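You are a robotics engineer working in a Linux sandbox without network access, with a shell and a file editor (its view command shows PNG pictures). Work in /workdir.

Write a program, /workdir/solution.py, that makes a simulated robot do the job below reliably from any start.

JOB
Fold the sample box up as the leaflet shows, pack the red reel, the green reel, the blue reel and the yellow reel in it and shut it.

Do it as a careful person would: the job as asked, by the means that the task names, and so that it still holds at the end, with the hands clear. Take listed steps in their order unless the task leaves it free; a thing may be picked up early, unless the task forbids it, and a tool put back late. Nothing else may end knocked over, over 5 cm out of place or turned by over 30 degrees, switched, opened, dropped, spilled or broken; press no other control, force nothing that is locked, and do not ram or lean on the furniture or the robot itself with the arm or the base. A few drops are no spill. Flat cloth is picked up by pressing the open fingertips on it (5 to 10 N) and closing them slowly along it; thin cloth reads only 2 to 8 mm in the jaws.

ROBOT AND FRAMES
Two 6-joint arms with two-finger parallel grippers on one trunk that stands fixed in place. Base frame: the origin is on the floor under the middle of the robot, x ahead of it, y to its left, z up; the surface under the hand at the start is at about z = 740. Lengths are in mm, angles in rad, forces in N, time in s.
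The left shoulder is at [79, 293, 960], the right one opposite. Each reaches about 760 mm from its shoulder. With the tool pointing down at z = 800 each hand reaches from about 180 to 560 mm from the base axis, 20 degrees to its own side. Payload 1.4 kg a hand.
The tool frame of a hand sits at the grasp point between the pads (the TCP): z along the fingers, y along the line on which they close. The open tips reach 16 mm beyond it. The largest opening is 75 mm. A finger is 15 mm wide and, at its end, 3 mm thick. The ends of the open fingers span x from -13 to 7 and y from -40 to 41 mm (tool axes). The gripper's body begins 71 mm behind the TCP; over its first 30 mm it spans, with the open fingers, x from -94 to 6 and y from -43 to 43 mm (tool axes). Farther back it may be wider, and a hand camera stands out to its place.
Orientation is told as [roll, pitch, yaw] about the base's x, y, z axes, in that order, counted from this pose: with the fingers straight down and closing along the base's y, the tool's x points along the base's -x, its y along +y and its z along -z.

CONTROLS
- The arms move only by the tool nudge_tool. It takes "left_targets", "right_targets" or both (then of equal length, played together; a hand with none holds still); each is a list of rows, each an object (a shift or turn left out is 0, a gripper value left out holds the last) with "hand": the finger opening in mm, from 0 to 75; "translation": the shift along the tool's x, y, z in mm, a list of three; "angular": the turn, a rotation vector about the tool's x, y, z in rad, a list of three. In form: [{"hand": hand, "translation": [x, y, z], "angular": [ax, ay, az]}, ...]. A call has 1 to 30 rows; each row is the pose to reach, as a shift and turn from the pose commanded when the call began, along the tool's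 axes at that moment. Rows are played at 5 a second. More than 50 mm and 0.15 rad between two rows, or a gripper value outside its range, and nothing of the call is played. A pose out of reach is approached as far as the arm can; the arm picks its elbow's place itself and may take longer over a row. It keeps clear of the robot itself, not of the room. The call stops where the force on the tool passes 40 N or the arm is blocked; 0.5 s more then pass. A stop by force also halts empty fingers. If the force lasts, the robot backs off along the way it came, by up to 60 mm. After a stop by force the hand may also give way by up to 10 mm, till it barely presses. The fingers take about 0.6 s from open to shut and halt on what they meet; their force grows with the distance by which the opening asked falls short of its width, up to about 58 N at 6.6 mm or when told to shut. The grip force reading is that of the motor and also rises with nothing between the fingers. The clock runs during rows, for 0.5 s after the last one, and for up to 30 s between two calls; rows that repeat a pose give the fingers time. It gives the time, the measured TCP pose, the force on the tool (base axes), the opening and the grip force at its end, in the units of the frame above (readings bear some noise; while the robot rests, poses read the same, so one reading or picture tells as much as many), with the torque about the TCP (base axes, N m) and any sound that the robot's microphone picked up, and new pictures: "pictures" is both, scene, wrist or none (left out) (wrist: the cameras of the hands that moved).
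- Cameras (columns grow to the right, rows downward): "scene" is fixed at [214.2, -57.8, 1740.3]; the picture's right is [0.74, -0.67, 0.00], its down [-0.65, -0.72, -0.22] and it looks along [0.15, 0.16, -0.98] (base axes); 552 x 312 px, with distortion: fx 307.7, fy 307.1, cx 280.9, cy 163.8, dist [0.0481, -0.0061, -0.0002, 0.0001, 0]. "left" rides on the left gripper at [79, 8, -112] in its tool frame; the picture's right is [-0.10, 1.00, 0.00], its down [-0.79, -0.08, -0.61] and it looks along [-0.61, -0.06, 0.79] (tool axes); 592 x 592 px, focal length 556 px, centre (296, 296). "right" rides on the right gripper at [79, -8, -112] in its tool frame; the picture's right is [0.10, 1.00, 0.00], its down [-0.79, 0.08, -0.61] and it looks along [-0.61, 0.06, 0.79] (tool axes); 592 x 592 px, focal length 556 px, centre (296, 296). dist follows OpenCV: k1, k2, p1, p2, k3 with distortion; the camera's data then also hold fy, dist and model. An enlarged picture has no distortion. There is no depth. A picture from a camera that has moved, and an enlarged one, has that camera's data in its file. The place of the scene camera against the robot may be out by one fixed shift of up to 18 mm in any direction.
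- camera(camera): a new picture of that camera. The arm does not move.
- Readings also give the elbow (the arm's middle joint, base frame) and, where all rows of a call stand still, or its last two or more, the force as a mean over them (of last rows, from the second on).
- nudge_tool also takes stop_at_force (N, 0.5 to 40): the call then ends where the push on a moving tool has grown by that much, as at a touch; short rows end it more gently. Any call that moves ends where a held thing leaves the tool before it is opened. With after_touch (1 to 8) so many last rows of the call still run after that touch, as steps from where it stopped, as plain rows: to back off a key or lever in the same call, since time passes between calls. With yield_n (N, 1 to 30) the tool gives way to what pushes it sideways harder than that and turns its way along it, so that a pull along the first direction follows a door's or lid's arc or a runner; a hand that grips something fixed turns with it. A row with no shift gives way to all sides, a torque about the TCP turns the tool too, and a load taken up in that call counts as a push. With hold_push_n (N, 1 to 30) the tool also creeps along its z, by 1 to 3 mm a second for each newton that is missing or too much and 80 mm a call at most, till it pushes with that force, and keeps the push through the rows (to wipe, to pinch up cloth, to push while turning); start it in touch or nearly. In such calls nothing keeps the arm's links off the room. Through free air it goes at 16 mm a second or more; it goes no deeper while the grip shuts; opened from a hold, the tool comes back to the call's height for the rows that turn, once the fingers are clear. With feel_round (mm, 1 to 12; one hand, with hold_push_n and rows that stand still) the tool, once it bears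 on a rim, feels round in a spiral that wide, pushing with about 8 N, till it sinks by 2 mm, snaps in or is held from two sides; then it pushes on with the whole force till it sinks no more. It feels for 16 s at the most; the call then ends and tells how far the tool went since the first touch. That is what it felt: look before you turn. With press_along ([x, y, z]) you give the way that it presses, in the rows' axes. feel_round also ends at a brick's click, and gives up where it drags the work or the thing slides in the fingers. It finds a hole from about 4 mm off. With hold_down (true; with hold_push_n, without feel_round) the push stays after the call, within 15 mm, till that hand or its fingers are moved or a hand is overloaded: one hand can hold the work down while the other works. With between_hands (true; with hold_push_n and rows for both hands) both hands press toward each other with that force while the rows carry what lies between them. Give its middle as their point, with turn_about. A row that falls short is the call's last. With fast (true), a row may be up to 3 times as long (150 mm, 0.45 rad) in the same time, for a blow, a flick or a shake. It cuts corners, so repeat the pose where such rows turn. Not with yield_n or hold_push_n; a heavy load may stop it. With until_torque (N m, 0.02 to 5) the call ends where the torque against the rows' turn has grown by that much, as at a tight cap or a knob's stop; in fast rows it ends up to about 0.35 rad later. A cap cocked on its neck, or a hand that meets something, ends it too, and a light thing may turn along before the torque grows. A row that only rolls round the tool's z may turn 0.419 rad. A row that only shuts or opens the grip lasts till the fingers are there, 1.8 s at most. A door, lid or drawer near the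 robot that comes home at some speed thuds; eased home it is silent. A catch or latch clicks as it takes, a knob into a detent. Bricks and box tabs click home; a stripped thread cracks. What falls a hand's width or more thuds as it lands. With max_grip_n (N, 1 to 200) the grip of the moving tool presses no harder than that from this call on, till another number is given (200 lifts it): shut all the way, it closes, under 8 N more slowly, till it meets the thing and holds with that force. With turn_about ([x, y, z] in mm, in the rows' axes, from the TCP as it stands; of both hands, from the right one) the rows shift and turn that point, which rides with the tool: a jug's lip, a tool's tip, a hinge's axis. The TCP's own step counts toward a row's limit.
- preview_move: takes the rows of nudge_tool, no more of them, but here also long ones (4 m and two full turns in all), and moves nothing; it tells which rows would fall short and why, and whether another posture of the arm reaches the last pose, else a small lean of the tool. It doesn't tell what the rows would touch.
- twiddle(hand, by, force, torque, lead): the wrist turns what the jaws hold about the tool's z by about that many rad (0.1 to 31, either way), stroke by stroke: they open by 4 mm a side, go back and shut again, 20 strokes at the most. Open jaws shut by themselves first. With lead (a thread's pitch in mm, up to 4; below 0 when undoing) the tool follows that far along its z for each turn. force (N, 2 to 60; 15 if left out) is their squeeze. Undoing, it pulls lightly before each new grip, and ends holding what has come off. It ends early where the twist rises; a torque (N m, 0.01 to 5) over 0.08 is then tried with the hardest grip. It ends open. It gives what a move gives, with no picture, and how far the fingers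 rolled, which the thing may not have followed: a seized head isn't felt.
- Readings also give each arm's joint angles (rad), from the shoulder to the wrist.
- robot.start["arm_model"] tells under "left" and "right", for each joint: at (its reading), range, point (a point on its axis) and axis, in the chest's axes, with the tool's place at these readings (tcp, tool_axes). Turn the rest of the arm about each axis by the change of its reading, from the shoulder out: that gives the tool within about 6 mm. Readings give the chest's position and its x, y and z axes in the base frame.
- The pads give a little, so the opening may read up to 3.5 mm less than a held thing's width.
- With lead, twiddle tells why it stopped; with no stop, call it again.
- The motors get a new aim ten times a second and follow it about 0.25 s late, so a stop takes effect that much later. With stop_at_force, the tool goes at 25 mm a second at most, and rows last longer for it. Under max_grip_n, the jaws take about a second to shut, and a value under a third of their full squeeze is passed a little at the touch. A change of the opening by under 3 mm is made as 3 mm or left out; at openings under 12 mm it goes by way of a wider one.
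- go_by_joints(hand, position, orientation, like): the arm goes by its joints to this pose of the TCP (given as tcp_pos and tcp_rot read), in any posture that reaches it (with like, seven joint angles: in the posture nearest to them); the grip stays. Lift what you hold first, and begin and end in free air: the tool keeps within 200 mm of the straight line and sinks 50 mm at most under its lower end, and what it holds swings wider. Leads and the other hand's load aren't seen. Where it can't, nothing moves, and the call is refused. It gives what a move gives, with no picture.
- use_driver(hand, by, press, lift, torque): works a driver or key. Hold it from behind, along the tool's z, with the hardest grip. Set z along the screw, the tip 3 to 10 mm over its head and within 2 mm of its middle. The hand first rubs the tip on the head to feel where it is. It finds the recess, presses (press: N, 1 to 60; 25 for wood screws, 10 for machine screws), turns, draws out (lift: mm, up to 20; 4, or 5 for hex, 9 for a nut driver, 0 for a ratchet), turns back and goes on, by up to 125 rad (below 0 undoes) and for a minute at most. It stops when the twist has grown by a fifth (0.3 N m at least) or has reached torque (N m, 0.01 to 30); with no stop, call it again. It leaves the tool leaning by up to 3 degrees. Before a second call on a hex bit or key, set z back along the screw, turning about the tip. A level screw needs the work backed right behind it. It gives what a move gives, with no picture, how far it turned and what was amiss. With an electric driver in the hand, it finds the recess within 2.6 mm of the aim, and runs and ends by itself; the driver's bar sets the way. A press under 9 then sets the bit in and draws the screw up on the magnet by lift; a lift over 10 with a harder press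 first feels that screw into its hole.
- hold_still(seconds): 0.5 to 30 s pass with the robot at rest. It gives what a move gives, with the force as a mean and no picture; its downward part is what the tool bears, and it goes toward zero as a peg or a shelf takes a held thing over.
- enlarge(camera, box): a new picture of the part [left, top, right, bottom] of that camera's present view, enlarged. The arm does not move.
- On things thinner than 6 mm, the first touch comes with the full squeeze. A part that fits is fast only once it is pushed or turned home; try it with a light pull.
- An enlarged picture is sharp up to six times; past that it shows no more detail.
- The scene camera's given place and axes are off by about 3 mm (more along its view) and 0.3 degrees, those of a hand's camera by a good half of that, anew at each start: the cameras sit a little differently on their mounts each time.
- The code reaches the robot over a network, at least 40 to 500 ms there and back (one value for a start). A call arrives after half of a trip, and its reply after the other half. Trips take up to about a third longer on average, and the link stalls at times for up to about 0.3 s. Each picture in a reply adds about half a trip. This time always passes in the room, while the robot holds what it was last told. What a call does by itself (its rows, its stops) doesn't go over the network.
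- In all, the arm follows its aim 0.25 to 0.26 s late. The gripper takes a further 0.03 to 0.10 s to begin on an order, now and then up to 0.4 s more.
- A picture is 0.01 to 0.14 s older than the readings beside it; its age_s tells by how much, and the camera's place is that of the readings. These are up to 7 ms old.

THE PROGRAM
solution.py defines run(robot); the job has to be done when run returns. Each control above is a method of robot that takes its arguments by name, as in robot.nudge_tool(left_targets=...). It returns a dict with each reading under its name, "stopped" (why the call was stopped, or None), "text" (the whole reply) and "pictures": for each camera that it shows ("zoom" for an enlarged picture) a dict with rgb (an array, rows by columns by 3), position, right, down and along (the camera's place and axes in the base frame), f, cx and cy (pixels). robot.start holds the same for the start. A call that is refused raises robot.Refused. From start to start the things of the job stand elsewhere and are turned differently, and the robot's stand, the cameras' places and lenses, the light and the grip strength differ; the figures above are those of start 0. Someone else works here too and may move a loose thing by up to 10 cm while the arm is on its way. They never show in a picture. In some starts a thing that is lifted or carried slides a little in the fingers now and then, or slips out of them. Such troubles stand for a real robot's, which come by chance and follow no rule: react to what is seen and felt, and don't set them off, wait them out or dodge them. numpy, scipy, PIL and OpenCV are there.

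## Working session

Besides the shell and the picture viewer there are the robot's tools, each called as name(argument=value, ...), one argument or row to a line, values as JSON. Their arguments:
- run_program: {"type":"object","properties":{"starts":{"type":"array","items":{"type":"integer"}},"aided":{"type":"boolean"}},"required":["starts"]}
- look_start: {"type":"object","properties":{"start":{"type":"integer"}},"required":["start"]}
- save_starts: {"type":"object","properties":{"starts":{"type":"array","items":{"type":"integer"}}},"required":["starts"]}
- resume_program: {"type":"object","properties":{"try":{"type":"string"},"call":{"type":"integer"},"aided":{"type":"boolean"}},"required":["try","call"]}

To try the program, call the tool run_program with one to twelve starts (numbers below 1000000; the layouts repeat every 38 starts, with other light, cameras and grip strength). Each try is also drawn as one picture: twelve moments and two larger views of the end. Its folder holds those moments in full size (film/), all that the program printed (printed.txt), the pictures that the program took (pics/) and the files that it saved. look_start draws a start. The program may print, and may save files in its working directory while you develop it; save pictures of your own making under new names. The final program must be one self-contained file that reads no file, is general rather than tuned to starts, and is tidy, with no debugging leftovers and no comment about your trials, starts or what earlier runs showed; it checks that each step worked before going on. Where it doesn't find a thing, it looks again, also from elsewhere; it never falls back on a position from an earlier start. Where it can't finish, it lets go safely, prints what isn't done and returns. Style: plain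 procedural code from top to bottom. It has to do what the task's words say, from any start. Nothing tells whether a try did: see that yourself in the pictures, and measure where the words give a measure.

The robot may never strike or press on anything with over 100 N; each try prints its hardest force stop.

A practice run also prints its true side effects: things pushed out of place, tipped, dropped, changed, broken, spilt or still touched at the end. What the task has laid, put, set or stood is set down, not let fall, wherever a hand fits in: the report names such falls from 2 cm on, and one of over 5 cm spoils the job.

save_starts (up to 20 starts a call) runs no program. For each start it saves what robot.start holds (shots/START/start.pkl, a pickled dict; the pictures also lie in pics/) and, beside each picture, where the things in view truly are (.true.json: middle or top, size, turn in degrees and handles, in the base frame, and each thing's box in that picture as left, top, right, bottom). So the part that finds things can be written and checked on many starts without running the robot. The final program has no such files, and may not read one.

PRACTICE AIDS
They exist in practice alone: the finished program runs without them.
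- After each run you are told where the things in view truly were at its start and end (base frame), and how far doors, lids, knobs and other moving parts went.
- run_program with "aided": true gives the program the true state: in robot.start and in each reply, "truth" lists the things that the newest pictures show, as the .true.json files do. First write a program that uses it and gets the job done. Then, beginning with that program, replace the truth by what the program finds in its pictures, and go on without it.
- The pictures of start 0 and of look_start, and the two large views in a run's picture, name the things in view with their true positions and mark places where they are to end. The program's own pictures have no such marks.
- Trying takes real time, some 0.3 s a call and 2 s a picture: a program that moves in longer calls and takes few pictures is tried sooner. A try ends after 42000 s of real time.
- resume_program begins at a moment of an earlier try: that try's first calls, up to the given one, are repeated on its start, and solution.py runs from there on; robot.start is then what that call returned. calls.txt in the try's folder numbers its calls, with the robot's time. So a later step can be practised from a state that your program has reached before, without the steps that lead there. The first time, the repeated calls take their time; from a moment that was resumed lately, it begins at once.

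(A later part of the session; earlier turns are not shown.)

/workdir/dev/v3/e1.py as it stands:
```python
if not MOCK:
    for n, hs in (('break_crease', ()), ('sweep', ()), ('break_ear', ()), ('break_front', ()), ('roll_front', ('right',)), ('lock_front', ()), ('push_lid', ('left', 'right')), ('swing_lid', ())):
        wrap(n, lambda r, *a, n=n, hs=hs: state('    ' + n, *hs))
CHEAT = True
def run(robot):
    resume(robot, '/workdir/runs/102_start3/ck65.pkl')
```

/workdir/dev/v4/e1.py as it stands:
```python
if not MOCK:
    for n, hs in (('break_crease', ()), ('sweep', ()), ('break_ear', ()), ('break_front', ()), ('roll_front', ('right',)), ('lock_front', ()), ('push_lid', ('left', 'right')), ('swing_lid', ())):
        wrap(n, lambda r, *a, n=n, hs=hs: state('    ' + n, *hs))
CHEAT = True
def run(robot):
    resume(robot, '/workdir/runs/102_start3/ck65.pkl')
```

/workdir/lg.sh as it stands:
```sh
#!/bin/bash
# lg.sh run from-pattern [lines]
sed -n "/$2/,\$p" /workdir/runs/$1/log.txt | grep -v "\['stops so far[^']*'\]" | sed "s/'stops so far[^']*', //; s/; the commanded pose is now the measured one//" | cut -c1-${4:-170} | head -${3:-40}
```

```bash
cd /workdir; cat src/b_eye.py
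```

```text
# ---------------------------------------------------------------- the blank

CARD = 2.8


def both_sides(cuts):
    return cuts + [[(u, -v) for u, v in reversed(cut)] for cut in cuts]


# Panel: its parent, the ends of its crease and its cut edges (card on the left hand).
PANELS = {
    'base': (None, [], both_sides([[(-67, 26.3), (-67, 62.7), (-62.1, 62.7), (-62.1, 26.3), (-67, 26.3)]])),
    'front': ('base', [(-71.6, -81.8), (-71.6, 81.8)], both_sides([[(-76, 81.8), (-119, 81.8)]])),
    'top': ('front', [(-119.7, -78.2), (-119.7, 78.2)], both_sides([[(-120, 78.2), (-126, 78.2)]])),
    'inner': ('top', [(-126.4, -78.2), (-126.4, 78.2)],
              both_sides([[(-127, 78.2), (-170.7, 75.3), (-170.7, 61), (-173.9, 59.5), (-173.9, 28.5), (-170.7, 27), (-170.7, 0)]])),
    'back': ('base', [(71.5, 80.8), (71.5, -80.8)], both_sides([[(119, 80.8), (72, 80.8)]])),
    'lid': ('back', [(119.6, 76.9), (119.6, -76.9)], both_sides([[(250.7, 76.8), (244, 76.8)]])),
    'tuck': ('lid', [(250.7, 71.5), (250.7, -71.5)], both_sides([[(290.2, 0), (290.2, 60.3), (251, 71.5)]])),
    'left side': ('base', [(-68.2, 81.5), (68.2, 81.5)], [[(67.7, 128.1), (-67.7, 128.1)]]),
    'left front ear': ('left side', [(-68.2, 83.9), (-68.2, 126.4)],
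                       [[(-68.5, 126.4), (-107, 126.4), (-127, 116.2), (-127, 83.9), (-68.5, 83.9)]]),
    'left back ear': ('left side', [(68.2, 126.4), (68.2, 84.1)],
                      [[(68.5, 84.1), (122.6, 84.1), (122.6, 117), (103.5, 126.4), (68.5, 126.4)]]),
    'left wing': ('lid', [(125, 76.9), (243.5, 76.9)],
                  [[(243.5, 77.5), (229, 115.8), (168.5, 115.8), (155, 108.5), (139.5, 98), (131, 90), (126.5, 83), (125, 77.5)]]),
}
PANELS.update({name.replace('left', 'right'): (parent.replace('left', 'right'), both_sides([crease])[1], both_sides(cuts)[1:])
               for name, (parent, crease, cuts) in PANELS.items() if 'left' in name})


def panel_pose(name, folds):
    """Turn and shift that take a panel's middle plane from the flat blank to its folded place."""
    parent, crease, _ = PANELS[name]
    if parent is None:
        return np.eye(3), UP * CARD / 2
    R, shift = panel_pose(parent, folds)
    hinge, end = np.array([(*point, 0) for point in crease])
    fold = turn(np.sign(end - hinge), np.radians(folds.get(name, 0)))
    return R @ fold, shift + R @ (hinge - fold @ hinge)


def lies_flat(name, folds):
    return name is None or abs(folds.get(name, 0)) < 3 and lies_flat(PANELS[name][0], folds)


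def hangs_on(name, creases):
    return name is not None and (name in creases or hangs_on(PANELS[name][0], creases))


def panel_shape(name):
    """The convex outline of a panel in the flat blank."""
    creases = [crease for other, (parent, crease, _) in PANELS.items() if name in (other, parent)]
    return cv2.convexHull(np.float32(sum(creases + PANELS[name][2], [])))[:, 0]


def flat_edges(cuts, step=3):
    """Points along edges on the upper face of the flat blank, and the edges' outward normals."""
    points, along = [], []
    for cut in cuts:
        for a, b in zip(cut, cut[1:]):
            a, b = np.array([*a, CARD]), np.array([*b, CARD])
            length = np.linalg.norm(b - a)
            n = max(1, int(length / step))
            points += [a + (b - a) * (i + .5) / n for i in range(n)]
            along += [(b - a) / length] * n
    return np.array(points), np.cross(along, UP)


def placed(points, box):
    return points @ turn(UP, box[2]).T + [box[0], box[1], TABLE]


# ---------------------------------------------------------------- pictures

REDNESS = np.float32([1, -1.45, .45])                        # of log colours; tells card from wood in any light


def shoot(hand):
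    """A hand camera's picture, with what is needed to tell where it was taken from."""
    view = dict(call('camera', camera=hand)['pictures'][hand], hand=hand, q=joints_unflexed(hand), jaw=opening(hand))
    p, R, _ = forward(now.arms[hand], joints_read(hand))
    axes = Rotation.from_matrix(np.column_stack([view['right'], view['down'], view['along']])).as_matrix()
    view['mount'] = R.T @ (view['position'] - p), R.T @ axes
    return view


def camera_pose(view, error=None):
    arm = now.arms[view['hand']]
    error = arm.error if error is None else error
    p, R = true_pose(arm, view['q'] + error[:6], error)
    return p + R @ (view['mount'][0] + error[12:15]), R @ matrix(error[15:18]) @ view['mount'][1]


def project(view, pose, points):
    d = (points - pose[0]) @ pose[1]
    return view['f'] * d[..., :2] / np.maximum(d[..., 2:], 1) + [view['cx'] - .5, view['cy'] - .5]


def past_fingers(view):
    """The mask of what a hand camera sees past its own gripper."""
    mask, gap = np.ones(np.shape(view['rgb'])[:2], np.uint8), view['jaw'] / 2
    parts = [[(x, s * y, z) for xs, ys, z in (((7, -8), (gap, gap + 3), 16), ((7, -80), (gap, gap + 27), -60)) for x in xs for y in ys]
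             for s in (1, -1)] + [[(x, y, z) for x in (7, -94) for y in (-65, 65) for z in (-62, -100)]]
    for part in parts:
        cv2.fillConvexPoly(mask, cv2.convexHull(project(view, view['mount'], np.array(part)).round().astype(np.int32)), 0)
    return cv2.erode(mask, np.ones((9, 9)))


def edge_maps(view, blur):
    """Slopes of brightness and of hue, where the picture shows card or table top, and that mask."""
    rgb = np.asarray(view['rgb']).astype(np.float32)
    bright = np.log(cv2.GaussianBlur(rgb, (0, 0), blur) + 8)[..., 1]
    hue = np.log(cv2.GaussianBlur(rgb, (0, 0), max(blur, 1.5)) + 8) @ REDNESS
    r, g, b = cv2.split(cv2.GaussianBlur(rgb, (0, 0), 1))
    warm = ((r > 1.15 * b) & (g > 25) & (r > .98 * g)).astype(np.uint8)
    warm = cv2.morphologyEx(warm, cv2.MORPH_CLOSE, cv2.getStructuringElement(cv2.MORPH_ELLIPSE, (19, 19)))
    warm = cv2.erode(warm * past_fingers(view), np.ones((7, 7)), borderValue=0).astype(np.float32)
    slopes = [cv2.Sobel(image, cv2.CV_32F, dx, 1 - dx) * gain / 8 * warm
              for image, gain in ((bright, blur / .03), (hue, max(blur, 1.5) / .012)) for dx in (1, 0)]
    return np.stack(slopes, -1), warm


def pixel_edges(view, pose, points, normals):
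    """Edge points in the picture, and their outward normals there."""
    pixels = project(view, pose, points)
    along = project(view, pose, points + np.cross(UP, normals)) - pixels
    across = np.stack([along[:, 1], -along[:, 0]], -1) / (np.linalg.norm(along, axis=1, keepdims=True) + 1e-9)
    return pixels, across * np.sign(((project(view, pose, points + normals) - pixels) * across).sum(1))[:, None]


def edge_score(slopes, across):
    bright = -(slopes[..., 0] * across[..., 0] + slopes[..., 1] * across[..., 1])
    hue = -(slopes[..., 2] * across[..., 0] + slopes[..., 3] * across[..., 1])
    return bright / (1 + np.abs(bright) / 2) + .6 * hue / (1 + np.abs(hue))


def sample(image, pixels):
    return cv2.remap(image, pixels[..., 0].astype(np.float32), pixels[..., 1].astype(np.float32), cv2.INTER_LINEAR)


# ---------------------------------------------------------------- calibration

BOX_SPREAD = np.array([15, 15, .05])
# Where a left hand's camera studies the blank from: u, v, z, heading, lean and sideways roll.
STUDY = [(-10, 30, 120, 0, 0, 0), (0, 130, 110, -1.5, 0, 0), (120, 110, 80, -1.5, .2, 0), (60, -20, 70, 0, .2, -.55),
         (10, 90, 70, -.3, .1, .45), (20, -30, 110, .7, .1, 0), (30, 120, 100, -2.2, .1, 0)]


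def nudged(pose, change):
    return pose[0] + change[:3], pose[1] @ matrix(change[3:])


def coarse_match(view, pose, points, normals, span):
    """The camera pose, turned so that the blank's outline falls best on the picture's edges."""
    slopes, _ = edge_maps(view, 2.5)
    height, width = slopes.shape[:2]
    dx, dy = (grid.reshape(-1, 1) for grid in np.meshgrid(*[np.arange(-span, span + 1, 3)] * 2))
    best = -np.inf, pose
    for roll in np.radians(np.arange(-6, 6.1, 1.5)):
        rolled = nudged(pose, np.array([0, 0, 0, 0, 0, roll]))
        pixels, across = pixel_edges(view, rolled, points[::2], normals[::2])
        x, y = ((pixels - [view['cx'], view['cy']]) / view['f']).T.clip(-1, 1)
        columns = (pixels[:, 0] + dx * (1 + x * x) + dy * x * y + .5).clip(0, width - 1).astype(int)
        rows = (pixels[:, 1] + dy * (1 + y * y) + dx * x * y + .5).clip(0, height - 1).astype(int)
        scores = edge_score(slopes[rows, columns], across).sum(1)
        k = scores.argmax()
        if scores[k] > best[0]:
            best = scores[k], nudged(rolled, np.array([0, 0, 0, dy[k, 0], -dx[k, 0], 0]) / view['f'])
    return best[1]


def match_outline(view, span):
    """Pairs the flat blank's edge points with edges in the picture; None if too few of them agree."""
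    outline, normals = flat_edges(cut for *_, cuts in PANELS.values() for cut in cuts)
    points, normals = placed(outline, now.box), normals @ turn(UP, now.box[2]).T
    start = coarse_match(view, camera_pose(view), points, normals, span)
    change, spread = np.zeros(6), np.array([10, 10, 10, .05, .05, .05])
    maps = {blur: edge_maps(view, blur) for blur in (1, 2)}
    for reach in 14, 10, 7, 5, 3, 2.5:
        slopes, warm = maps[2 if reach > 6 else 1]
        pixels, across = pixel_edges(view, nudged(start, change), points, normals)
        offsets = np.arange(-reach, reach + .01, .5)
        scores = edge_score(sample(slopes, pixels[:, None] + offsets[:, None] * across[:, None]), across[:, None])
        k = (scores * (1 - .3 * (offsets / reach) ** 2)).argmax(1)
        strength, seen = scores.max(1).clip(0, 1), sample(warm, pixels[:, None])[:, 0] > .9
        use = seen & (strength > .35) & (k > 0) & (k < len(offsets) - 1)
        if use.sum() < 30:
            return None
        match = SimpleNamespace(view=view, points=outline[use], across=across[use], weight=strength[use],
                                pixels=(pixels + offsets[k, None] * across)[use])
        change = least_squares(lambda c: np.r_[misfit(match, nudged(start, c), now.box), c / spread], change,
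                               loss='soft_l1' if reach > 6 else 'cauchy', f_scale=reach / 4, x_scale=spread).x
    agree = (np.abs(misfit(match, nudged(start, change), now.box) / match.weight) < 1.5).sum()
    return match if agree > 50 and agree > .6 * seen.sum() else None


def misfit(match, pose, box):
    pixels = project(match.view, pose, placed(match.points, box))
    return ((pixels - match.pixels) * match.across).sum(1) * match.weight


def set_error(arm, error):
    arm.q, arm.error = arm.q + error[:6] - arm.error[:6], error
    arm.goal = way(*true_pose(arm, arm.q), jaw=arm.goal['jaw'])


def fit_errors(matches, box):
    """Fits both arms' errors and the blank's place to all the pictures of the blank; tells by how many pixels each misses."""
    spread = np.r_[ERROR_SPREAD, ERROR_SPREAD, BOX_SPREAD]

    def residuals(x):
        errors = {'left': x[:18], 'right': x[18:36]}
        return np.concatenate([misfit(m, camera_pose(m.view, errors[m.view['hand']]), box + x[36:]) for m in matches] + [x / spread * 3])

    def loss(z):
        soft = np.arange(len(z)) < len(z) - len(spread)
        root = np.where(soft, np.sqrt(1 + z), 1)
        return np.array([np.where(soft, 2 * (root - 1), z), 1 / root, np.where(soft, -.5 / root ** 3, 0)])

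    start = np.r_[now.arms['left'].error, now.arms['right'].error, now.box - box]
    x = least_squares(residuals, start, loss=loss, f_scale=1.5, x_scale=spread, ftol=1e-4).x
    now.box = box + x[36:]
    set_error(now.arms['left'], x[:18])
    set_error(now.arms['right'], x[18:36])
    return [float(np.median(np.abs(misfit(m, camera_pose(m.view), now.box) / m.weight))) for m in matches]


def calibrate(least):
    """Looks at the flat blank from at least so many sides with each hand and fits the arms' errors to that."""
    matches, box = [], now.box
    for hand in HANDS:
        s, own = SIDE[hand], []
        for u, v, z, heading, lean, roll in STUDY:
            ways = (way(in_box(u - back, s * v, z), with_box(turn(X, s * roll) @ facing(s * heading, lean + back / 300)), jaw=75)
                    for back in (0, 40, 80))
            w = next((w for w in ways if in_reach(hand, w, .07)), None)
            if w:
                move(settle=2, **{hand: travel(hand, w, 800)})
                match = match_outline(shoot(hand), 60 if own else 120)
                if match:
                    own.append(match)
                    misses = fit_errors(matches + own, box)
        park(hand)
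        if len(own) < least or max(misses) > 3.5:
            for arm in now.arms.values():
                set_error(arm, np.zeros(18))
            raise Trouble('the pictures of the blank do not agree')
        matches += own


# ---------------------------------------------------------------- finding the box

ANGLES = np.arange(0, 116)


def panels_without(creases):
    """The panels that can be seen and do not hang on the named creases."""
    hidden = ['inner', 'left front ear', 'right front ear'] * ('inner' in now.folds)
    return [name for name in PANELS if not hangs_on(name, [*creases, *hidden]) and not (hidden and name == 'base')]


def in_sight(points, eye, folds):
    """Which points of the box frame no panel hides from the eye."""
    free = points[:, 2] > -1
    for name in PANELS:
        R, shift = panel_pose(name, folds)
        start, ray = (points - shift) @ R, (eye - points) @ R
        share = -start[:, 2] / np.where(np.abs(ray[:, 2]) < 1e-6, 1e-6, ray[:, 2])
        hit, shape = (start + share[:, None] * ray)[:, None, :2], panel_shape(name)
        side, to = np.roll(shape, -1, 0) - shape, hit - shape
        inside = (side[:, 0] * to[..., 1] - side[:, 1] * to[..., 0] > 0).all(1)
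        free &= ~(inside & (share > .02) & (share < 1) & (np.abs(start[:, 2]) > CARD / 2))
    return free


def seen_edges(view, names, folds, creased=()):
    """The panels' cut edges and some creases, as far as a view should show them: points, directions and whether they lie on the table."""
    parts = []
    for name in names:
        (R, shift), flat = panel_pose(name, folds), lies_flat(name, folds)
        points, normals = flat_edges(PANELS[name][2] + [PANELS[name][1]] * (name in creased))
        points[:, 2] = CARD / 2 * flat
        parts.append(np.column_stack([points @ R.T + shift, np.cross(UP, normals) @ R.T, np.full(len(points), flat)]))
    edges = np.concatenate(parts)
    eye = (view['pose'][0] - in_box(0, 0, 0)) @ turn(UP, now.box[2])
    return edges[in_sight(edges[:, :3], eye, folds)]


def study(hand):
    """A hand camera's picture with its maps of edges, one coarse and one fine."""
    view = shoot(hand)
    view['pose'], view['maps'] = camera_pose(view), []
    slopes, warm = edge_maps(view, 1)
    gx, gy = slopes[..., 0::2], slopes[..., 1::2]
    for blur in 3, 1.2:
        bands = [cv2.GaussianBlur(product.sum(2), (0, 0), blur + 2) for product in (gx * gx, 2 * gx * gy, gy * gy)]
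        view['maps'].append((edge_maps(view, blur)[0], np.dstack(bands + [warm])))
    return view


def likeness(view, level, edges, box):
    """For each edge point how well the picture bears it out, from -1 to 1; 0 where it cannot tell."""
    start, end = (project(view, view['pose'], placed(edges[:, :3] + edges[:, 3:6] * k, box)) for k in (0, 1))
    along = end - start
    length = np.linalg.norm(along, axis=1)
    x, y = -along[:, 1] / (length + 1e-9), along[:, 0] / (length + 1e-9)
    slopes, bands = (sample(image, start[:, None])[:, 0] for image in view['maps'][level])
    band = np.sqrt((bands[:, 0] * x * x + bands[:, 1] * x * y + bands[:, 2] * y * y).clip(0))
    score = np.where(edges[:, 6], edge_score(slopes, np.stack([x, y], -1)) / 1.6, band / (band + 1.2))
    return (score.clip(-.2, 1) - .3) * (bands[:, 3] > .9) * (length / 2).clip(0, 1)


def place_box(view, names, reach=27):
    """Fits the box's place to the edges of the named panels; tells whether they were found."""
    edges, spread = seen_edges(view, names, now.folds), np.array([reach, reach, reach / 150])
    middle = edges[:, :2].mean(0)

    def moved(change):
        heading = now.box[2] + change[2]
        return np.r_[(in_box(*middle, 0) - turn(UP, heading) @ [*middle, 0])[:2] + change[:2], heading]

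    def cost(share, level):
        return 2 * share @ share - likeness(view, level, edges, moved(share * spread)).sum()

    grid = np.stack(np.meshgrid(*[np.linspace(-1, 1, 2 * int(reach / n) + 1) for n in (2.2, 2.2, 3.3)]), -1).reshape(-1, 3)
    share = min(grid, key=lambda share: cost(share, 0))
    for level in 0, 1:
        simplex = share + np.r_[np.zeros((1, 3)), np.eye(3) / reach]
        share = minimize(cost, share, (level,), 'Nelder-Mead', options=dict(initial_simplex=simplex, xatol=.005, fatol=.01)).x
    scores = likeness(view, 1, edges, moved(share * spread))
    for telling in np.abs(edges[:, 3]) < .8, np.abs(edges[:, 4]) < .8:
        if (scores[telling] > 0).sum() < max(10, .55 * (scores[telling] != 0).sum()):
            return False
    now.box = view['box'] = moved(share * spread)
    return True


def support(views, names, angles, creased=(), slack=(0,)):
    """How well the pictures bear out the named panels' edges with some creases at these angles.

    Edges that overlap count once.  In each picture the box may be off its fitted place by any of the shifts in `slack`.
    """
    total = 0
    for view in views:
        edges = seen_edges(view, names, {**now.folds, **angles}, creased) * [1, 1, 1, 1, 1, 1, 0]
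        pixels = project(view, view['pose'], placed(edges[:, :3], view['box']))
        crowd = np.exp(-cdist(pixels, pixels, 'sqeuclidean') / 18).sum(1)
        total += max((likeness(view, 1, edges, view['box'] + shift) / crowd).sum() for shift in slack)
    return total


def read_creases(views, creases):
    """Sets the creases to the angles that fit the pictures best; tells whether all of them were found."""
    for i, name in enumerate(creases):
        names = panels_without([crease for crease in creases[i + 1:] if hangs_on(crease, [name])])
        scores = np.array([support(views, names, {name: angle}) for angle in ANGLES])
        best = np.argmax(scores - .03 * np.abs(ANGLES - now.folds.get(name, 0)))
        if scores[best] < np.median(scores) + 3:
            return False
        now.folds[name] = float(ANGLES[best])
    return True


def card_map(view, xs, ys):
    """The table as the scene camera sees it, x along the rows: by how much each spot is redder than those round it."""
    axes = np.array([view['right'], view['down'], view['along']])
    d = (np.stack(np.meshgrid(xs, ys, TABLE + CARD, indexing='ij'), -1)[:, :, 0] - view['position']) @ axes.T
    flat = d[..., :2] / d[..., 2:]
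    square, (k1, k2) = (flat ** 2).sum(2, keepdims=True), view.get('dist', (0, 0))[:2]
    pixels = flat * (1 + k1 * square + k2 * square ** 2) * view['f'] + [view['cx'] - .5, view['cy'] - .5]
    rgb = cv2.GaussianBlur(sample(np.float32(view['rgb']), pixels), (0, 0), 1)
    r, g, b = cv2.split(rgb)
    warm = cv2.erode(np.float32((r > 1.2 * b) & (r > g) & (g > 25) & (r < 250)), np.ones((3, 3)))
    hue = np.log(rgb + 8) @ REDNESS
    around = cv2.GaussianBlur(hue * warm, (0, 0), 12) / (cv2.GaussianBlur(warm, (0, 0), 12) + 1e-6)
    return np.clip((hue - around) / .015, -1, 1) * warm


def silhouette(eye, heading, step, half):
    """The outline of the box on the table, seen from the eye: positive just inside and negative just outside."""
    mask = np.zeros((2 * half + 1, 2 * half + 1), np.float32)
    for name in PANELS:
        R, shift = panel_pose(name, now.folds)
        rays = (panel_shape(name) @ R[:, :2].T + shift) @ turn(UP, heading).T - eye
        shadow = (eye + rays * (CARD - eye[2]) / rays[:, 2:])[:, 1::-1]
        cv2.fillConvexPoly(mask, np.int32(np.round(shadow / step + half)), 1)
    mask = cv2.morphologyEx(mask, cv2.MORPH_CLOSE, np.ones((3, 3)))
    return mask - cv2.GaussianBlur(mask, (0, 0), 6)


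def locate():
    """Finds the box to within a few centimetres with the scene camera."""
    view, step, half = call('camera', camera='scene')['pictures']['scene'], 2.5, 130
    xs, ys = np.arange(180 - half * step, 580 + half * step, step), np.arange(-220 - half * step, 220 + half * step, step)
    card, found = card_map(view, xs, ys), []
    for heading in np.radians(np.arange(-60, 60, 1.5)):
        model = silhouette(view['position'] - [380, 0, TABLE], heading, step, half)
        _, score, _, (column, row) = cv2.minMaxLoc(cv2.matchTemplate(card, model, cv2.TM_CCORR))
        found.append((score, xs[row + half], ys[column + half], heading))
    now.box = np.array(max(found)[1:])


def look_at(hand, point, distance, heading=0, lean=0):
    """Aims a hand's camera at a point, leaning no more than asked unless the arm needs it."""
    ways = [way(point, facing(heading, lean + more), (-35, 0, distance), jaw=75) for more in np.arange(0, .8, .05)]
    with suppress(OutOfReach):
        move(settle=2, **{hand: travel(hand, next((w for w in ways if in_reach(hand, w, .08)), ways[-1]), 850)})


def survey(hand, look, *creases, read=None):
    """Updates the box's place and the angles of the named creases; a look is a point (u, v), a distance, a heading and a lean."""
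    u, v, distance, heading, *lean = look
    views = []
    for swing, farther in (.45, 0), (-.45, 0), (0, 25), (None, 25), (.3, 50), (-.3, 50):
        if swing is None and not views:
            park(hand)
            locate()
        look_at(hand, in_box(u, v, 0), distance + farther, now.box[2] + heading - SIDE[hand] * (swing or 0), *lean)
        view = study(hand)
        if place_box(view, panels_without(creases)):
            views = [earlier for earlier in views if np.linalg.norm((earlier['box'] - now.box) * [1, 1, 100]) < 6] + [view]
            if len(views) > 1 and (read or read_creases)(views, creases):
                now.box = np.mean([view['box'] for view in views], axis=0)
                return views
    raise Trouble('the box is not as it should be')
```

```bash
cd /workdir; cat src/c_zy_reels.py; cat src/e1.py; ls runs | tail -20; nproc
```

```text
# ---------------------------------------------------------------- the reels

REEL_WIDTH, REEL_TOP = 54, 23
# Reel: its hue, the hand on its side and its place in the box.
REELS = {'red': (0, 'left', (37, 31)), 'green': (135, 'left', (-15, 31)),
         'blue': (222, 'right', (37, -31)), 'yellow': (46, 'right', (-15, -31))}


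def spot_reels(view):
    """Where a hand's camera sees reels: each is found by its dark hole and named by the hue round that."""
    eye, axes = pose = camera_pose(view)
    middle, steps = eye + axes[:, 2] * (TABLE + REEL_TOP - eye[2]) / axes[2, 2], np.arange(-280, 280, .8)
    grid = np.stack(np.meshgrid(middle[0] + steps, middle[1] + steps, TABLE + REEL_TOP), -1)[:, :, 0]
    pixels = project(view, pose, grid)
    plan = sample(cv2.GaussianBlur(np.float32(view['rgb']), (0, 0), .8), pixels)
    seen, bright = sample(np.float32(past_fingers(view)), pixels) > .99, plan.max(2)
    radius = np.hypot(*np.mgrid[-26:27, -26:27])
    rim = cv2.erode(np.where(seen, bright, 255), np.uint8(np.abs(radius - 11) < .7), borderValue=0)
    holes = cv2.erode(np.uint8(seen), np.uint8(radius < 7), borderValue=0) & (rim > 1.7 * cv2.blur(bright, (5, 5)) + 12)
    found, face = [], (radius > 10) & (radius < 26)
    for column, row in cv2.connectedComponentsWithStats(holes)[3][1:]:
        around, shown = (cv2.getRectSubPix(image, radius.shape, (column, row))[face] for image in (plan, np.float32(seen)))
        hue, saturation, _ = cv2.cvtColor(around[None, shown > .5] / 255, cv2.COLOR_RGB2HSV)[0].T
        for colour, (own, _, _) in REELS.items():
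            like = (saturation > (.32 if colour == 'yellow' else .15)) & (np.abs((hue - own + 180) % 360 - 180) < (13 if own < 90 else 30))
            if like.mean() > .6:
                found.append((saturation @ like, colour, grid[0, 0, :2] + .8 * np.array([column, row])))
    return {colour: spot for _, colour, spot in sorted(found, key=lambda candidate: candidate[0])}


def at_reel(spot, heading, up=0, back=0, jaw=None, push=0):
    """The fingers on both sides of a reel, leaning so that they take up least room, and away from the robot when near it."""
    axes = turn(Y, np.clip((255 - spot[0]) / 120, 0, .15)) @ facing(heading, .35)
    return way([*spot[:2], TABLE + 9 + up], axes, (0, 0, 16 + back), -UP * push, jaw)


def search(hand, *colours):
    """Looks for reels on a hand's side of the table and in the box, and tells where they are."""
    found = {}
    for x, y in (370, 300), (270, 300), (450, 400), (450, 200), (300, 420), (300, 180), (520, 300), (330, 40), (450, 40):
        look_at(hand, [x, SIDE[hand] * y, TABLE], 200)
        found.update(spot_reels(shoot(hand)))
        if found.keys() >= set(colours):
            return [found[colour] for colour in colours]
    raise Trouble(f'the {" or ".join(colours)} reel is not to be seen')


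def platform_gap(w):
    """How far the open gripper and its camera stay from the platform that the arms stand on."""
    edges = np.array([[(7, 41, 16), (7, 64, -60)], [(-8, 41, 16), (-80, 64, -60)], [(-80, 64, -60), (-94, 64, -75)],
                      [(7, 64, -60), (7, 72, -100)], [(86, 45, -108), (100, 20, -125)], [(86, 45, -108), (7, 20, -100)]])
    points = np.linspace(edges[:, 0], edges[:, 1], 12).reshape(-1, 3)
    x, _, z = ((np.r_[points, points * [1, -1, 1]] - w['tip']) @ w['axes'].T + w['at']).T
    return np.maximum(x - 164, z - 856).min()


def approach(hand, spot, attempt):
    """A heading and an opening with which the hand can take a reel; outside the box another heading at each attempt."""
    u, v, _ = ([*spot, TABLE] - in_box(0, 0, 0)) @ turn(UP, now.box[2])
    if max(abs(u), abs(v)) < 70:
        return now.box[2] - SIDE[hand] * np.pi / 2 * (abs(v) > 40), 64
    reach, gaps = spot - now.arms[hand].points[0][:2], {}
    for roll in 0, .7, -.7, 1.2, -1.2, 1.5, -1.5, 1.8, -1.8:
        heading = np.arctan2(reach[1], reach[0]) - SIDE[hand] * roll
        ways = [at_reel(spot, heading, *offset) for offset in ((0, 0), (22, 0), (0, 75), (90, 0))]
        if all(in_reach(hand, w) for w in ways):
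            gaps[heading] = min(12, *map(platform_gap, ways))
    if not gaps:
        raise Trouble(f'a reel at {spot.round()} is out of reach')
    best = [heading for heading, gap in gaps.items() if gap > max(gaps.values()) - 3]
    return best[attempt % len(best)], 75


def pick(hand, colour, spot, attempt):
    """Looks at a reel from close by until it is under the fingers and takes it; tells whether it is held."""
    for _ in range(4):
        heading, jaw = approach(hand, spot, attempt)
        move(settle=2, **{hand: travel(hand, at_reel(spot, heading, 0, 75, jaw), 835)})
        last, spot = spot, spot_reels(shoot(hand)).get(colour)
        if spot is None:
            spot, = search(hand, colour)
        elif np.linalg.norm(spot - last) < 12:
            move(step=15, **{hand: [at_reel(spot, heading, 22), at_reel(spot, heading)]})
            width = grip(hand, at_reel(spot, heading), 25)
            if abs(width - REEL_WIDTH + 1) < 5:
                now.arms[hand].load_from = at_reel(spot, heading)
                move(step=15, **{hand: at_reel(spot, heading, 70)})
                return opening(hand) > REEL_WIDTH - 6
            move(**{hand: [at_reel(spot, heading, jaw=jaw), at_reel(spot, heading, 70)]})
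            break
    return False


def put(hand, u, v):
    """Lowers the held reel where there is room, slides it to its place and lets go."""
    heading, start = now.box[2], in_box(u - 12, v, 0)
    move(**{hand: travel(hand, at_reel(start, heading, 65), 835)})
    move(step=8, **{hand: [at_reel(start, heading, 1), at_reel(in_box(u, v, 0), heading, 0), at_reel(in_box(u, v, 0), heading, -1, push=1)]})
    now.arms[hand].load_from = None
    jaw = now.arms[hand].goal['jaw'] = opening(hand) + 7
    move(step=12, **{hand: [dict(at_reel(in_box(u, v, 0), heading, jaw=jaw), rows=3), at_reel(in_box(u, v, 0), heading, 70)]})


def pack(colour):
    _, hand, place = REELS[colour]
    for attempt in range(6):
        seen = [spots[colour] for spots in map(spot_reels, get_ready(hand, (345, 371, 385), OVERVIEW)) if colour in spots]
        spot = (seen or search(hand, colour))[-1]
        if np.linalg.norm(spot - in_box(*place, 0)[:2]) < 11:
            return park(hand)
        if pick(hand, colour, spot, attempt):
            put(hand, *place)
    raise Trouble(f'the {colour} reel is not in its place')
def run(robot):
    after(robot, '123_start12', 472)
    def lead(h, w):
        a = now.arms[h]; p = w['at'] - w['axes'] @ w['tip']; a.q = posture(h, p, w['axes']); r = aims(h, [w])[0]
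        return f"{np.linalg.norm(r.pose[0] - forward(a, r.q)[0]):4.0f}{'' if r.possible else '!'} {room(h, w)}"
    for x in 228, 262:
        now.box = np.array([x, 0, 0.])
        for lean in .1, .2, .3, .45, .65:
            f = flap('tuck', 'left', (250.7, 40), (-1, 0), 39.5, -np.pi / 2, (lean, .65), (-.1, -.1))
            print('tuck', x, lean, [lead('left', astride(f, 1, 30, 0, roll, 66, push, jaw)) for push, jaw in ((28, 0), (28, 66)) for roll in (0, .55)])
    for x, y in (230, 0), (285, -30), (285, 30):
        now.box = np.array([x, y, 0.])
        for lean in .2, .3, .45:
            f = flap('left wing', 'left', (190, 76.9), (0, -1), 39, 0, (lean, .2))
            w = astride(f, 1, 30, 0, 0, 66)
            print('wing', x, y, lean, [lead('left', astride(f, 1, 30, 0, roll, 66, 32, 0)) for roll in (0, .55)], clear_way(astride(f, -1, -47, -3, -.05, 74), {'tuck': 58, 'left wing': 0}))
116_start4
117_start1
118_start1
119_start12
119_start16
119_start2
119_start8
120_start12
121_start12
122_start12
123_start1
123_start12
123_start14
123_start16
123_start2
123_start4
124_start2
125_start2
126_start12
127_start12
2
```

```bash
cd /workdir; for r in 126_start12 124_start2 125_start2; do echo "#### $r"; cut -c1-200 runs/$r/log.txt | grep -v "\['stops so far[^']*'\]" | head -40; done; echo; ./lg.sh 123_start12 '== 6' 30; echo; ./lg.sh 123_start2 '== 6' 40
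```

```text
#### 126_start12
    #839 l e[-1,-1,2] F[1,0,3] o61.9 g0 r e[-1,-1,-4] F[7,2,-1] o0.0 g0 | 367,12,741 y0 t0 back=90 front=89 inner=92 lbe=93 lfe=90 ls=90 lw=90 lid=62 rbe=90 rfe=90 rs=90 rw=91 top=87 tuck=53
    #842 l e[0,0,-2] F[-4,1,0] o42.9 g0 r e[-1,-1,-4] F[7,1,-1] o0.0 g0 | 365,13,741 y0 t0 lid=65
    #845 l e[0,0,1] F[-4,0,1] o52.1 g0 r e[-1,-1,-4] F[7,1,-1] o0.0 g0 | 365,13,741 y0 t0 lid=63
    #848 l e[-4,1,0] F[0,1,0] o56.2 g0 r e[-1,0,-3] F[8,3,-2] o0.0 g0 | 365,13,741 y0 t0 lid=66 tuck=55
    #851 l e[-2,1,0] F[4,-1,1] o53.2 g1 r e[0,0,-1] F[3,0,-2] o0.0 g0 | 365,13,741 y0 t0 lid=69
    #854 l e[-1,0,0] F[3,-1,-1] o49.0 g0 r e[0,1,2] F[4,1,-3] o0.0 g0 | 365,13,741 y0 t0 back=87 lid=76
    #857 l e[-2,0,-1] F[2,-2,1] o43.3 g0 r e[0,1,1] F[5,1,-1] o0.0 g0 | 366,13,741 y0 t0 lbe=90 lid=81
    #860 l e[-6,0,-1] F[1,-1,1] o37.2 g1 r e[2,1,1] F[-1,0,-1] o0.0 g0 | 368,14,741 y-2 t0 
    #863 l e[-3,1,-3] F[-2,1,3] o37.2 g0 r e[4,1,0] F[6,2,-2] o0.0 g0 | 371,17,741 y-5 t0 lid=84
    #866 l e[-3,2,-4] F[-3,2,2] o37.2 g1 r e[4,0,1] F[3,0,-3] o0.0 g0 | 372,18,742 y-6 t0 
    #869 l e[-1,-1,1] F[-1,1,4] o37.6 g1 r e[4,0,2] F[-2,0,-2] o0.0 g0 | 372,18,741 y-7 t0 lid=86 tuck=50
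    #872 l e[12,-1,7] F[4,-2,0] o37.2 g0 r e[-4,-2,4] F[4,0,1] o0.0 g0 | 366,18,741 y-8 t0 back=90 lid=82 tuck=42
    #875 l e[5,-5,5] F[1,-1,4] o37.2 g0 r e[-4,1,3] F[-3,-1,0] o0.0 g0 | 366,18,741 y-8 t0 lid=85 tuck=38
    #878 l e[5,-5,5] F[3,-1,4] o37.2 g0 r e[-1,2,0] F[-5,-3,0] o0.0 g0 | 366,18,741 y-8 t0 
    #881 l e[5,-5,7] F[-1,1,8] o37.2 g0 r e[-1,1,0] F[2,1,1] o0.0 g0 | 366,18,741 y-8 t0 tuck=24
    #884 l e[-4,10,-9] F[-3,0,5] o65.7 g0 r e[-1,1,-1] F[3,0,-1] o0.0 g0 | 338,35,741 y-1 t0 lid=87 tuck=15
    #887 l e[-4,10,-8] F[-2,0,6] o65.7 g0 r e[1,-1,-1] F[3,1,1] o74.9 g0 | 338,35,741 y-1 t0 tuck=17
end #892 | 338,35,741 y-1 t0 
#### 124_start2
458 11 [439.9, 97.6, 826.1] [0.2, 1.3, 2.4] [-0.08, 0.09, 0.05] 74.8 0.0 [-0.02  0.16 -0.26  0.51 -0.23  0.5 ] 1258.0
459 4 [438.6, 99.5, 766.1] [0.9, -1.0, 2.1] [0.09, 0.03, -0.01] 74.8 0.1 [ 0.03 -0.08 -0.1   0.23  0.06 -0.01] 1259.5
460 7 [435.1, 100.1, 750.4] [-2.3, 4.1, 14.6] [-0.55, -0.25, -0.03] 74.8 0.1 [-0.01 -0.03  0.02 -0.02 -0.02  0.  ] 1261.7
   TEXT 461 ['stopped in row 5 (left hand): the arm was blocked (hand on something outside); the commanded pose is now the measured one']
461 5 [439.4, 97.0, 751.9] [4.3, -3.0, 3.5] [-0.02, -0.01, 0.04] 60.5 0.1 [ 0.01  0.08  0.05  0.08 -0.01 -0.01] 1264.0
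a move was cut short: stopped in row 5 (left hand): the arm was blocked (hand on something outside); the commanded pose is now the measured one
t: 1264.0
left_tcp_pos: [439.4, 97.0, 751.9]
left_tcp_rot: [-0.049, -0.346, 0.114]
left_force: [4.3, -3.0, 3.5]
left_ft_torque: [-0.02, -0.01, 0.04]
left_opening: 60.5
left_grasp_force: 0.1
left_joint angles: [0.496, 0.737, 0.0, 1.773, 0.318, 1.724, 0.576]
left_elbow: [233.0, 206.0, 1155.8]
right_tcp_pos: [248.9, -294.4, 933.6]
right_tcp_rot: [0.03, -0.041, 0.014]
right_force: [0.9, 0.6, -0.5]
right_ft_torque: [0.02, 0.01, -0.03]
right_opening: 75.1
right_grasp_force: 0.1
right_joint angles: [0.005, -0.173, 0.0, 2.162, 1.11, 1.541, -0.009]
right_elbow: [35.1, -299.9, 1220.1]
left joints allow a turn about the tool's z of: [2.793, -1.396]
chest position: [-0.2, -0.2, 960.0]
chest axes: [[1.0, 0.0, 0.0001], [0.0, 1.0, 0.0], [-0.0001, 0.0, 1.0]]
stops so far: 2
stopped in row 5 (left hand): the arm was blocked (hand on something outside); the commanded pose is now the measured one
end #465 | 253,-5,742 y0 t0 lbe=94 lfe=90 ls=90 rbe=94 rs=90 tuck=56
#### 125_start2
0.45 26 4 lead 132 F [1.1, 1.9, 27.6] dq [ 0.    0.16  0.09  0.13 -0.06  0.  ] held
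   TEXT 467 ['stopped in row 5 (left hand): the arm was blocked (hand on something outside); the commanded pose is now the measured one']
0.45 32 4 : stopped in row 5 (left hand): the arm was blocked (hand on something outside);
   TEXT 471 ['stopped in row 10 (left hand): the arm was blocked (hand on something outside); the commanded pose is now the measured one']
0.45 32 9 : stopped in row 10 (left hand): the arm was blocked (hand on something outside)
   TEXT 475 ['stopped in row 5 (left hand): the force on the tool passed its limit at 41 N (the readings are from after the stop); the commanded pose is now the measured one']
0.45 36 4 : stopped in row 5 (left hand): the force on the tool passed its limit at 41 N (
   TEXT 479 ['stopped in row 9 (left hand): the force on the tool passed its limit at 40 N (the readings are from after the stop); the commanded pose is now the measured one']
0.45 36 9 : stopped in row 9 (left hand): the force on the tool passed its limit at 40 N (
0.2 26 4 lead 98 F [2.5, -0.5, 31.0] dq [ 0.    0.16  0.07 -0.03  0.02  0.  ] held
0.2 32 4 lead 122 F [4.4, -0.8, 37.8] dq [ 0.01  0.2   0.08 -0.02  0.02  0.  ] held
0.2 32 9 lead 122 F [-2.4, 2.8, 35.9] dq [ 0.01  0.2   0.08 -0.03  0.02  0.01] held
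   TEXT 501 ['stopped in row 5 (left hand): the force on the tool passed its limit at 42 N (the readings are from after the stop); the commanded pose is now the measured one']
0.2 36 4 : stopped in row 5 (left hand): the force on the tool passed its limit at 42 N (
   TEXT 505 ['stopped in row 10 (left hand): the force on the tool passed its limit at 42 N (the readings are from after the stop); the commanded pose is now the measured one']
0.2 36 9 : stopped in row 10 (left hand): the force on the tool passed its limit at 42 N 
0.65 26 4 lead 145 F [0.5, -0.3, 31.4] dq [0.   0.18 0.08 0.13 0.15 0.  ] held
   TEXT 515 ['stopped in row 5 (left hand): the arm was blocked (hand on something outside); the commanded pose is now the measured one']
0.65 32 4 : stopped in row 5 (left hand): the arm was blocked (hand on something outside);
   TEXT 519 ['stopped in row 10 (left hand): the arm was blocked (hand on something outside); the commanded pose is now the measured one']
0.65 32 9 : stopped in row 10 (left hand): the arm was blocked (hand on something outside)
   TEXT 523 ['stopped in row 5 (left hand): the force on the tool passed its limit at 40 N (the readings are from after the stop); the commanded pose is now the measured one']
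0.65 36 4 : stopped in row 5 (left hand): the force on the tool passed its limit at 40 N (
   TEXT 527 ['stopped in row 9 (left hand): the force on the tool passed its limit at 46 N (the readings are from after the stop); the commanded pose is now the measured one']
0.65 36 9 : stopped in row 9 (left hand): the force on the tool passed its limit at 46 N (

== 6 fold the tuck up #456
  see #460 l 388,16,0 err -0.4,7.1,1.5  2
  see #472 l 259,19,0 err 1.7,4.6,1.2 tuck=0(0) 2
   TEXT 477 ['stopped in row 23 (left hand): the arm was blocked (hand on something outside)']
Trying to fold the tuck up: a move was cut short: stopped in row 23 (left hand): the arm was blocked (hand on something outside).
  see #488 l 241,16,2 err 2.1,4.0,0.9 tuck=19(18) 2
    sweep #510 | 239,12,742 y1 t0 tuck=54
  see #516 l 241,16,2 err 2.1,3.8,1.1 tuck=53(54) 2
== 7 fold the left wing up #517
  see #521 l 241,17,2 err 1.8,4.6,1.2 lw=0(0) 2
    break_crease #528 | 239,13,742 y1 t0 lw=20 top=87
  see #532 l 242,18,2 err 2.7,4.8,1.2 lw=21(20) 2
    sweep #565 | 239,13,742 y1 t0 lw=92
  see #571 l 242,18,2 err 2.8,5.0,1.3 lw=94(92) 2
== 8 fold the right wing up #572
  see #576 r 242,17,2 err 2.6,4.1,1.3 rw=0(0) 2
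    break_crease #583 | 239,12,742 y1 t0 rw=20
  see #587 r 242,16,2 err 2.7,4.0,1.3 rw=21(20) 2
    sweep #620 | 239,12,742 y1 t0 rw=91
  see #626 r 242,16,2 err 3.3,5.0,1.2 rw=92(91) 2
== 9 crease the back wall #627
  see #631 l 242,12,2 err 2.7,1.1,1.2 back=0(-0) 2
  see #635 l 239,15,2 err 0.4,3.8,1.3  2
  see #646 l 361,18,-0 err 0.9,5.6,1.0  2
  see #682 l 362,18,-0 err 1.1,4.7,0.7 back=34(35) 2
== 10 pack the red reel #683
  see #687 l 361,19,-0 err 0.1,5.6,0.9  2
  see #701 l 360,18,-0 err -0.6,5.3,1.0  2
== 11 pack the green reel #702
  see #706 l 360,18,-0 err -0.5,5.3,0.8  2

== 6 fold the tuck up #381
  see #385 l 387,-3,1 err 1.7,-6.8,-1.3  2
  see #397 l 257,2,0 err 4.6,-2.8,-0.8 tuck=0(-0) 2
   TEXT 402 ['stopped in row 23 (left hand): the arm was blocked (hand on something outside)']
Trying to fold the tuck up: a move was cut short: stopped in row 23 (left hand): the arm was blocked (hand on something outside).
  see #413 l 243,2,2 err 4.0,-2.9,-1.0 tuck=23(23) 2
    sweep #435 | 239,5,742 y3 t0 tuck=56
  see #441 l 243,2,2 err 4.0,-3.0,-1.8 tuck=56(56) 2
== 7 fold the left wing up #442
  see #446 l 245,3,2 err 6.5,-2.3,-1.8 lw=3(0) 2
  see #457 l 260,-6,0 err 5.1,-2.9,-0.5 lw=1(0) 2
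   TEXT 461 ['stopped in row 5 (left hand): the arm was blocked (hand on something outside)']
Trying to fold the left wing up: a move was cut short: stopped in row 5 (left hand): the arm was blocked (hand on something outside).
  no fit 470
  no fit 472
  no fit 474
  locate 240,-28,-8 err -5.0,-7.5,-0.5
  see #480 l 250,-24,-8 err 5.2,-3.9,-1.0 lw=3(0) 2
  see #491 l 261,-6,0 err 5.4,-3.7,-0.8 lw=1(0) 2
   TEXT 495 ['stopped in row 5 (left hand): the arm was blocked (hand on something outside)']
Trying to fold the left wing up: a move was cut short: stopped in row 5 (left hand): the arm was blocked (hand on something outside).
  see #508 l 251,-22,-8 err 4.4,-3.7,-0.6 lw=1(0) 2
  see #519 l 263,-4,0 err 6.1,-3.3,-0.7 lw=0(0) 2
   TEXT 523 ['stopped in row 5 (left hand): the arm was blocked (hand on something outside)']
Trying to fold the left wing up: a move was cut short: stopped in row 5 (left hand): the arm was blocked (hand on something outside).
Not done: fold the left wing up, fold the right wing up, crease the back wall, pack the red reel, pack the green reel, pack the blue reel, pack the yellow reel, shut the 
```

```bash
cd /workdir; ./lg.sh 123_start4 '== 0' 120 190
```

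```text
== 0 lay the blank ready #2
  locate 370,55,14 err -9.0,2.0,-0.5
  cal 14 0.61 384,53,14 err 5.4,-0.1,-0.0
  tray [456. 320.] [[450.0, 319.0], [470.0, -221.0]]
  tray [ 476. -226.] [[450.0, 319.0], [470.0, -221.0]]
  see #53 l 385,52,14 err 6.2,-0.7,0.0  2
  see #65 l 363,33,5 err 5.2,-1.1,-0.6  2
  cal 14 0.61 365,33,5 err 6.6,-1.4,-0.6
== 1 fold the left side up #98
  see #102 l 365,33,5 err 7.1,-0.8,-0.6 ls=0(-0) 2
    break_crease #109 | 357,35,742 y5 t0 ls=21
  see #113 l 365,35,5 err 7.5,-0.5,0.2 ls=24(21) 2
    sweep #144 | 357,35,741 y5 t0 lbe=-7 lfe=-7 ls=83
  see #150 l 365,34,5 err 7.7,-0.5,0.2 ls=84(83) 2
  see #161 l 353,47,0 err 7.5,-0.6,0.5 ls=84(84) 2
== 2 fold the right side up #162
  see #166 r 352,47,0 err 7.4,-1.1,0.4 rs=0(0) 2
    break_crease #174 | 345,54,742 y0 t0 rs=21
  see #179 r 353,52,0 err 7.7,-1.5,0.2 rs=22(21) 2
  see #192 r 351,41,-0 err 7.9,-1.3,-0.0 rs=21(21) 2
    sweep #223 | 344,42,741 y0 t0 rbe=-11 rfe=-11 rs=85
  see #229 r 351,40,0 err 7.1,-1.8,0.2 rs=85(85) 2
  see #242 r 352,1,0 err 7.2,-1.9,0.2 rs=85(84) 2
== 3 fold the left ears in #243
  see #247 l 353,2,0 err 7.8,-1.0,0.2 ls=85(84) lfe=0(-7) lbe=0(-7) 2
    break_ear #256 | 345,3,741 y0 t0 lfe=32
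    break_ear #266 | 346,3,741 y0 t0 lbe=28 lfe=94
  see #276 l 354,2,0 err 7.5,-0.7,0.2 ls=86(84) lfe=95(94) lbe=94(94) 2
== 4 fold the right ears in #277
  see #281 r 353,2,0 err 6.8,-1.3,0.2 rs=86(84) rfe=0(-11) rbe=0(-11) 2
    break_ear #290 | 346,3,741 y0 t0 lbe=94 rfe=32
    break_ear #300 | 347,4,741 y1 t0 rbe=28 rfe=94
  see #310 r 355,1,1 err 7.6,-1.6,-0.5 rs=86(84) rfe=95(94) rbe=95(95) 2
== 5 roll the front wall over #311
  see #315 l 354,2,0 err 7.2,-1.4,-0.5 ls=83(84) front=1(0) 2
    break_front #323 | 383,3,742 y0 t0 front=32 rbe=95
  see #327 l 390,2,0 err 6.8,-0.8,0.4 ls=82(84) front=33(32) 2
    roll_front #366 r e[-1,-1,-3] F[-4,1,4] o14.6 g0 | 384,4,741 y0 t0 front=89 inner=37 ls=88 rs=88 top=78
   TEXT 375 ['stopped in row 2 (left hand): the held thing left the tool']
    turn_inner_down #381 l e[4,-1,2] F[-2,2,8] o20.4 g20 | 384,3,741 y1 t0 front=91 inner=73 lfe=92 ls=90 rfe=92 rs=90 top=88
   TEXT 384 ['heard: click, click']
    set_tabs #387 | 383,2,742 y2 t0 inner=96 lfe=90 rfe=90 top=83
  see #391 l 390,1,1 err 7.1,-1.4,-0.5  2
== 6 fold the tuck up #394
  see #398 l 390,1,1 err 6.6,-1.5,-0.5  2
  see #410 l 257,37,0 err 8.3,-1.5,0.2 tuck=0(0) 2
   TEXT 415 ['stopped in row 23 (left hand): the arm was blocked (hand on something outside)']
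Trying to fold the tuck up: a move was cut short: stopped in row 23 (left hand): the arm was blocked (hand on something outside).
  see #426 l 242,34,2 err 8.4,-1.5,0.1 tuck=24(22) 2
    sweep #448 | 233,35,742 y2 t0 tuck=55
  see #454 l 242,34,2 err 8.8,-1.4,0.2 tuck=55(55) 2
== 7 fold the left wing up #455
  see #459 l 242,34,2 err 9.0,-1.1,0.4 lw=0(0) 2
    break_crease #466 | 233,36,742 y2 t0 lw=23 top=87
  see #470 l 243,35,2 err 9.9,-0.5,0.3 lw=23(23) 2
    sweep #503 | 233,36,742 y2 t0 lw=94
  see #509 l 242,36,2 err 9.4,-0.4,0.3 lw=95(94) 2
== 8 fold the right wing up #510
  see #514 r 242,35,2 err 9.0,-1.1,0.3 rw=0(0) 2
    break_crease #521 | 234,35,742 y2 t0 inner=92 rw=22
  see #525 r 242,34,2 err 8.0,-0.8,0.2 rw=24(22) 2
    sweep #558 | 234,35,742 y2 t0 rw=92
  see #564 r 243,33,2 err 8.7,-1.5,0.3 rw=93(92) 2
== 9 crease the back wall #565
   TEXT 568 ["left hand out of reach, approached as far as the arm can: row 10 (row 10: the arm would meet the robot's body; short by 12.0 mm and 0.122 rad)", 'stops so far: 1']
Trying to crease the back wall: a move was cut short: out of reach.
   TEXT 579 ["left hand out of reach, approached as far as the arm can: row 9 (row 9: the arm would meet the robot's body; short by 3.0 mm and 0.035 rad)", 'stops so far: 1']
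Trying to crease the back wall: a move was cut short: out of reach.
   TEXT 590 ["left hand out of reach, approached as far as the arm can: row 9 (row 9: the arm would meet the robot's body; short by 4.0 mm and 0.035 rad)", 'stops so far: 1']
Trying to crease the back wall: a move was cut short: out of reach.
Not done: crease the back wall, pack the red reel, pack the green reel, pack the blue reel, pack the yellow reel, shut the lid.
```

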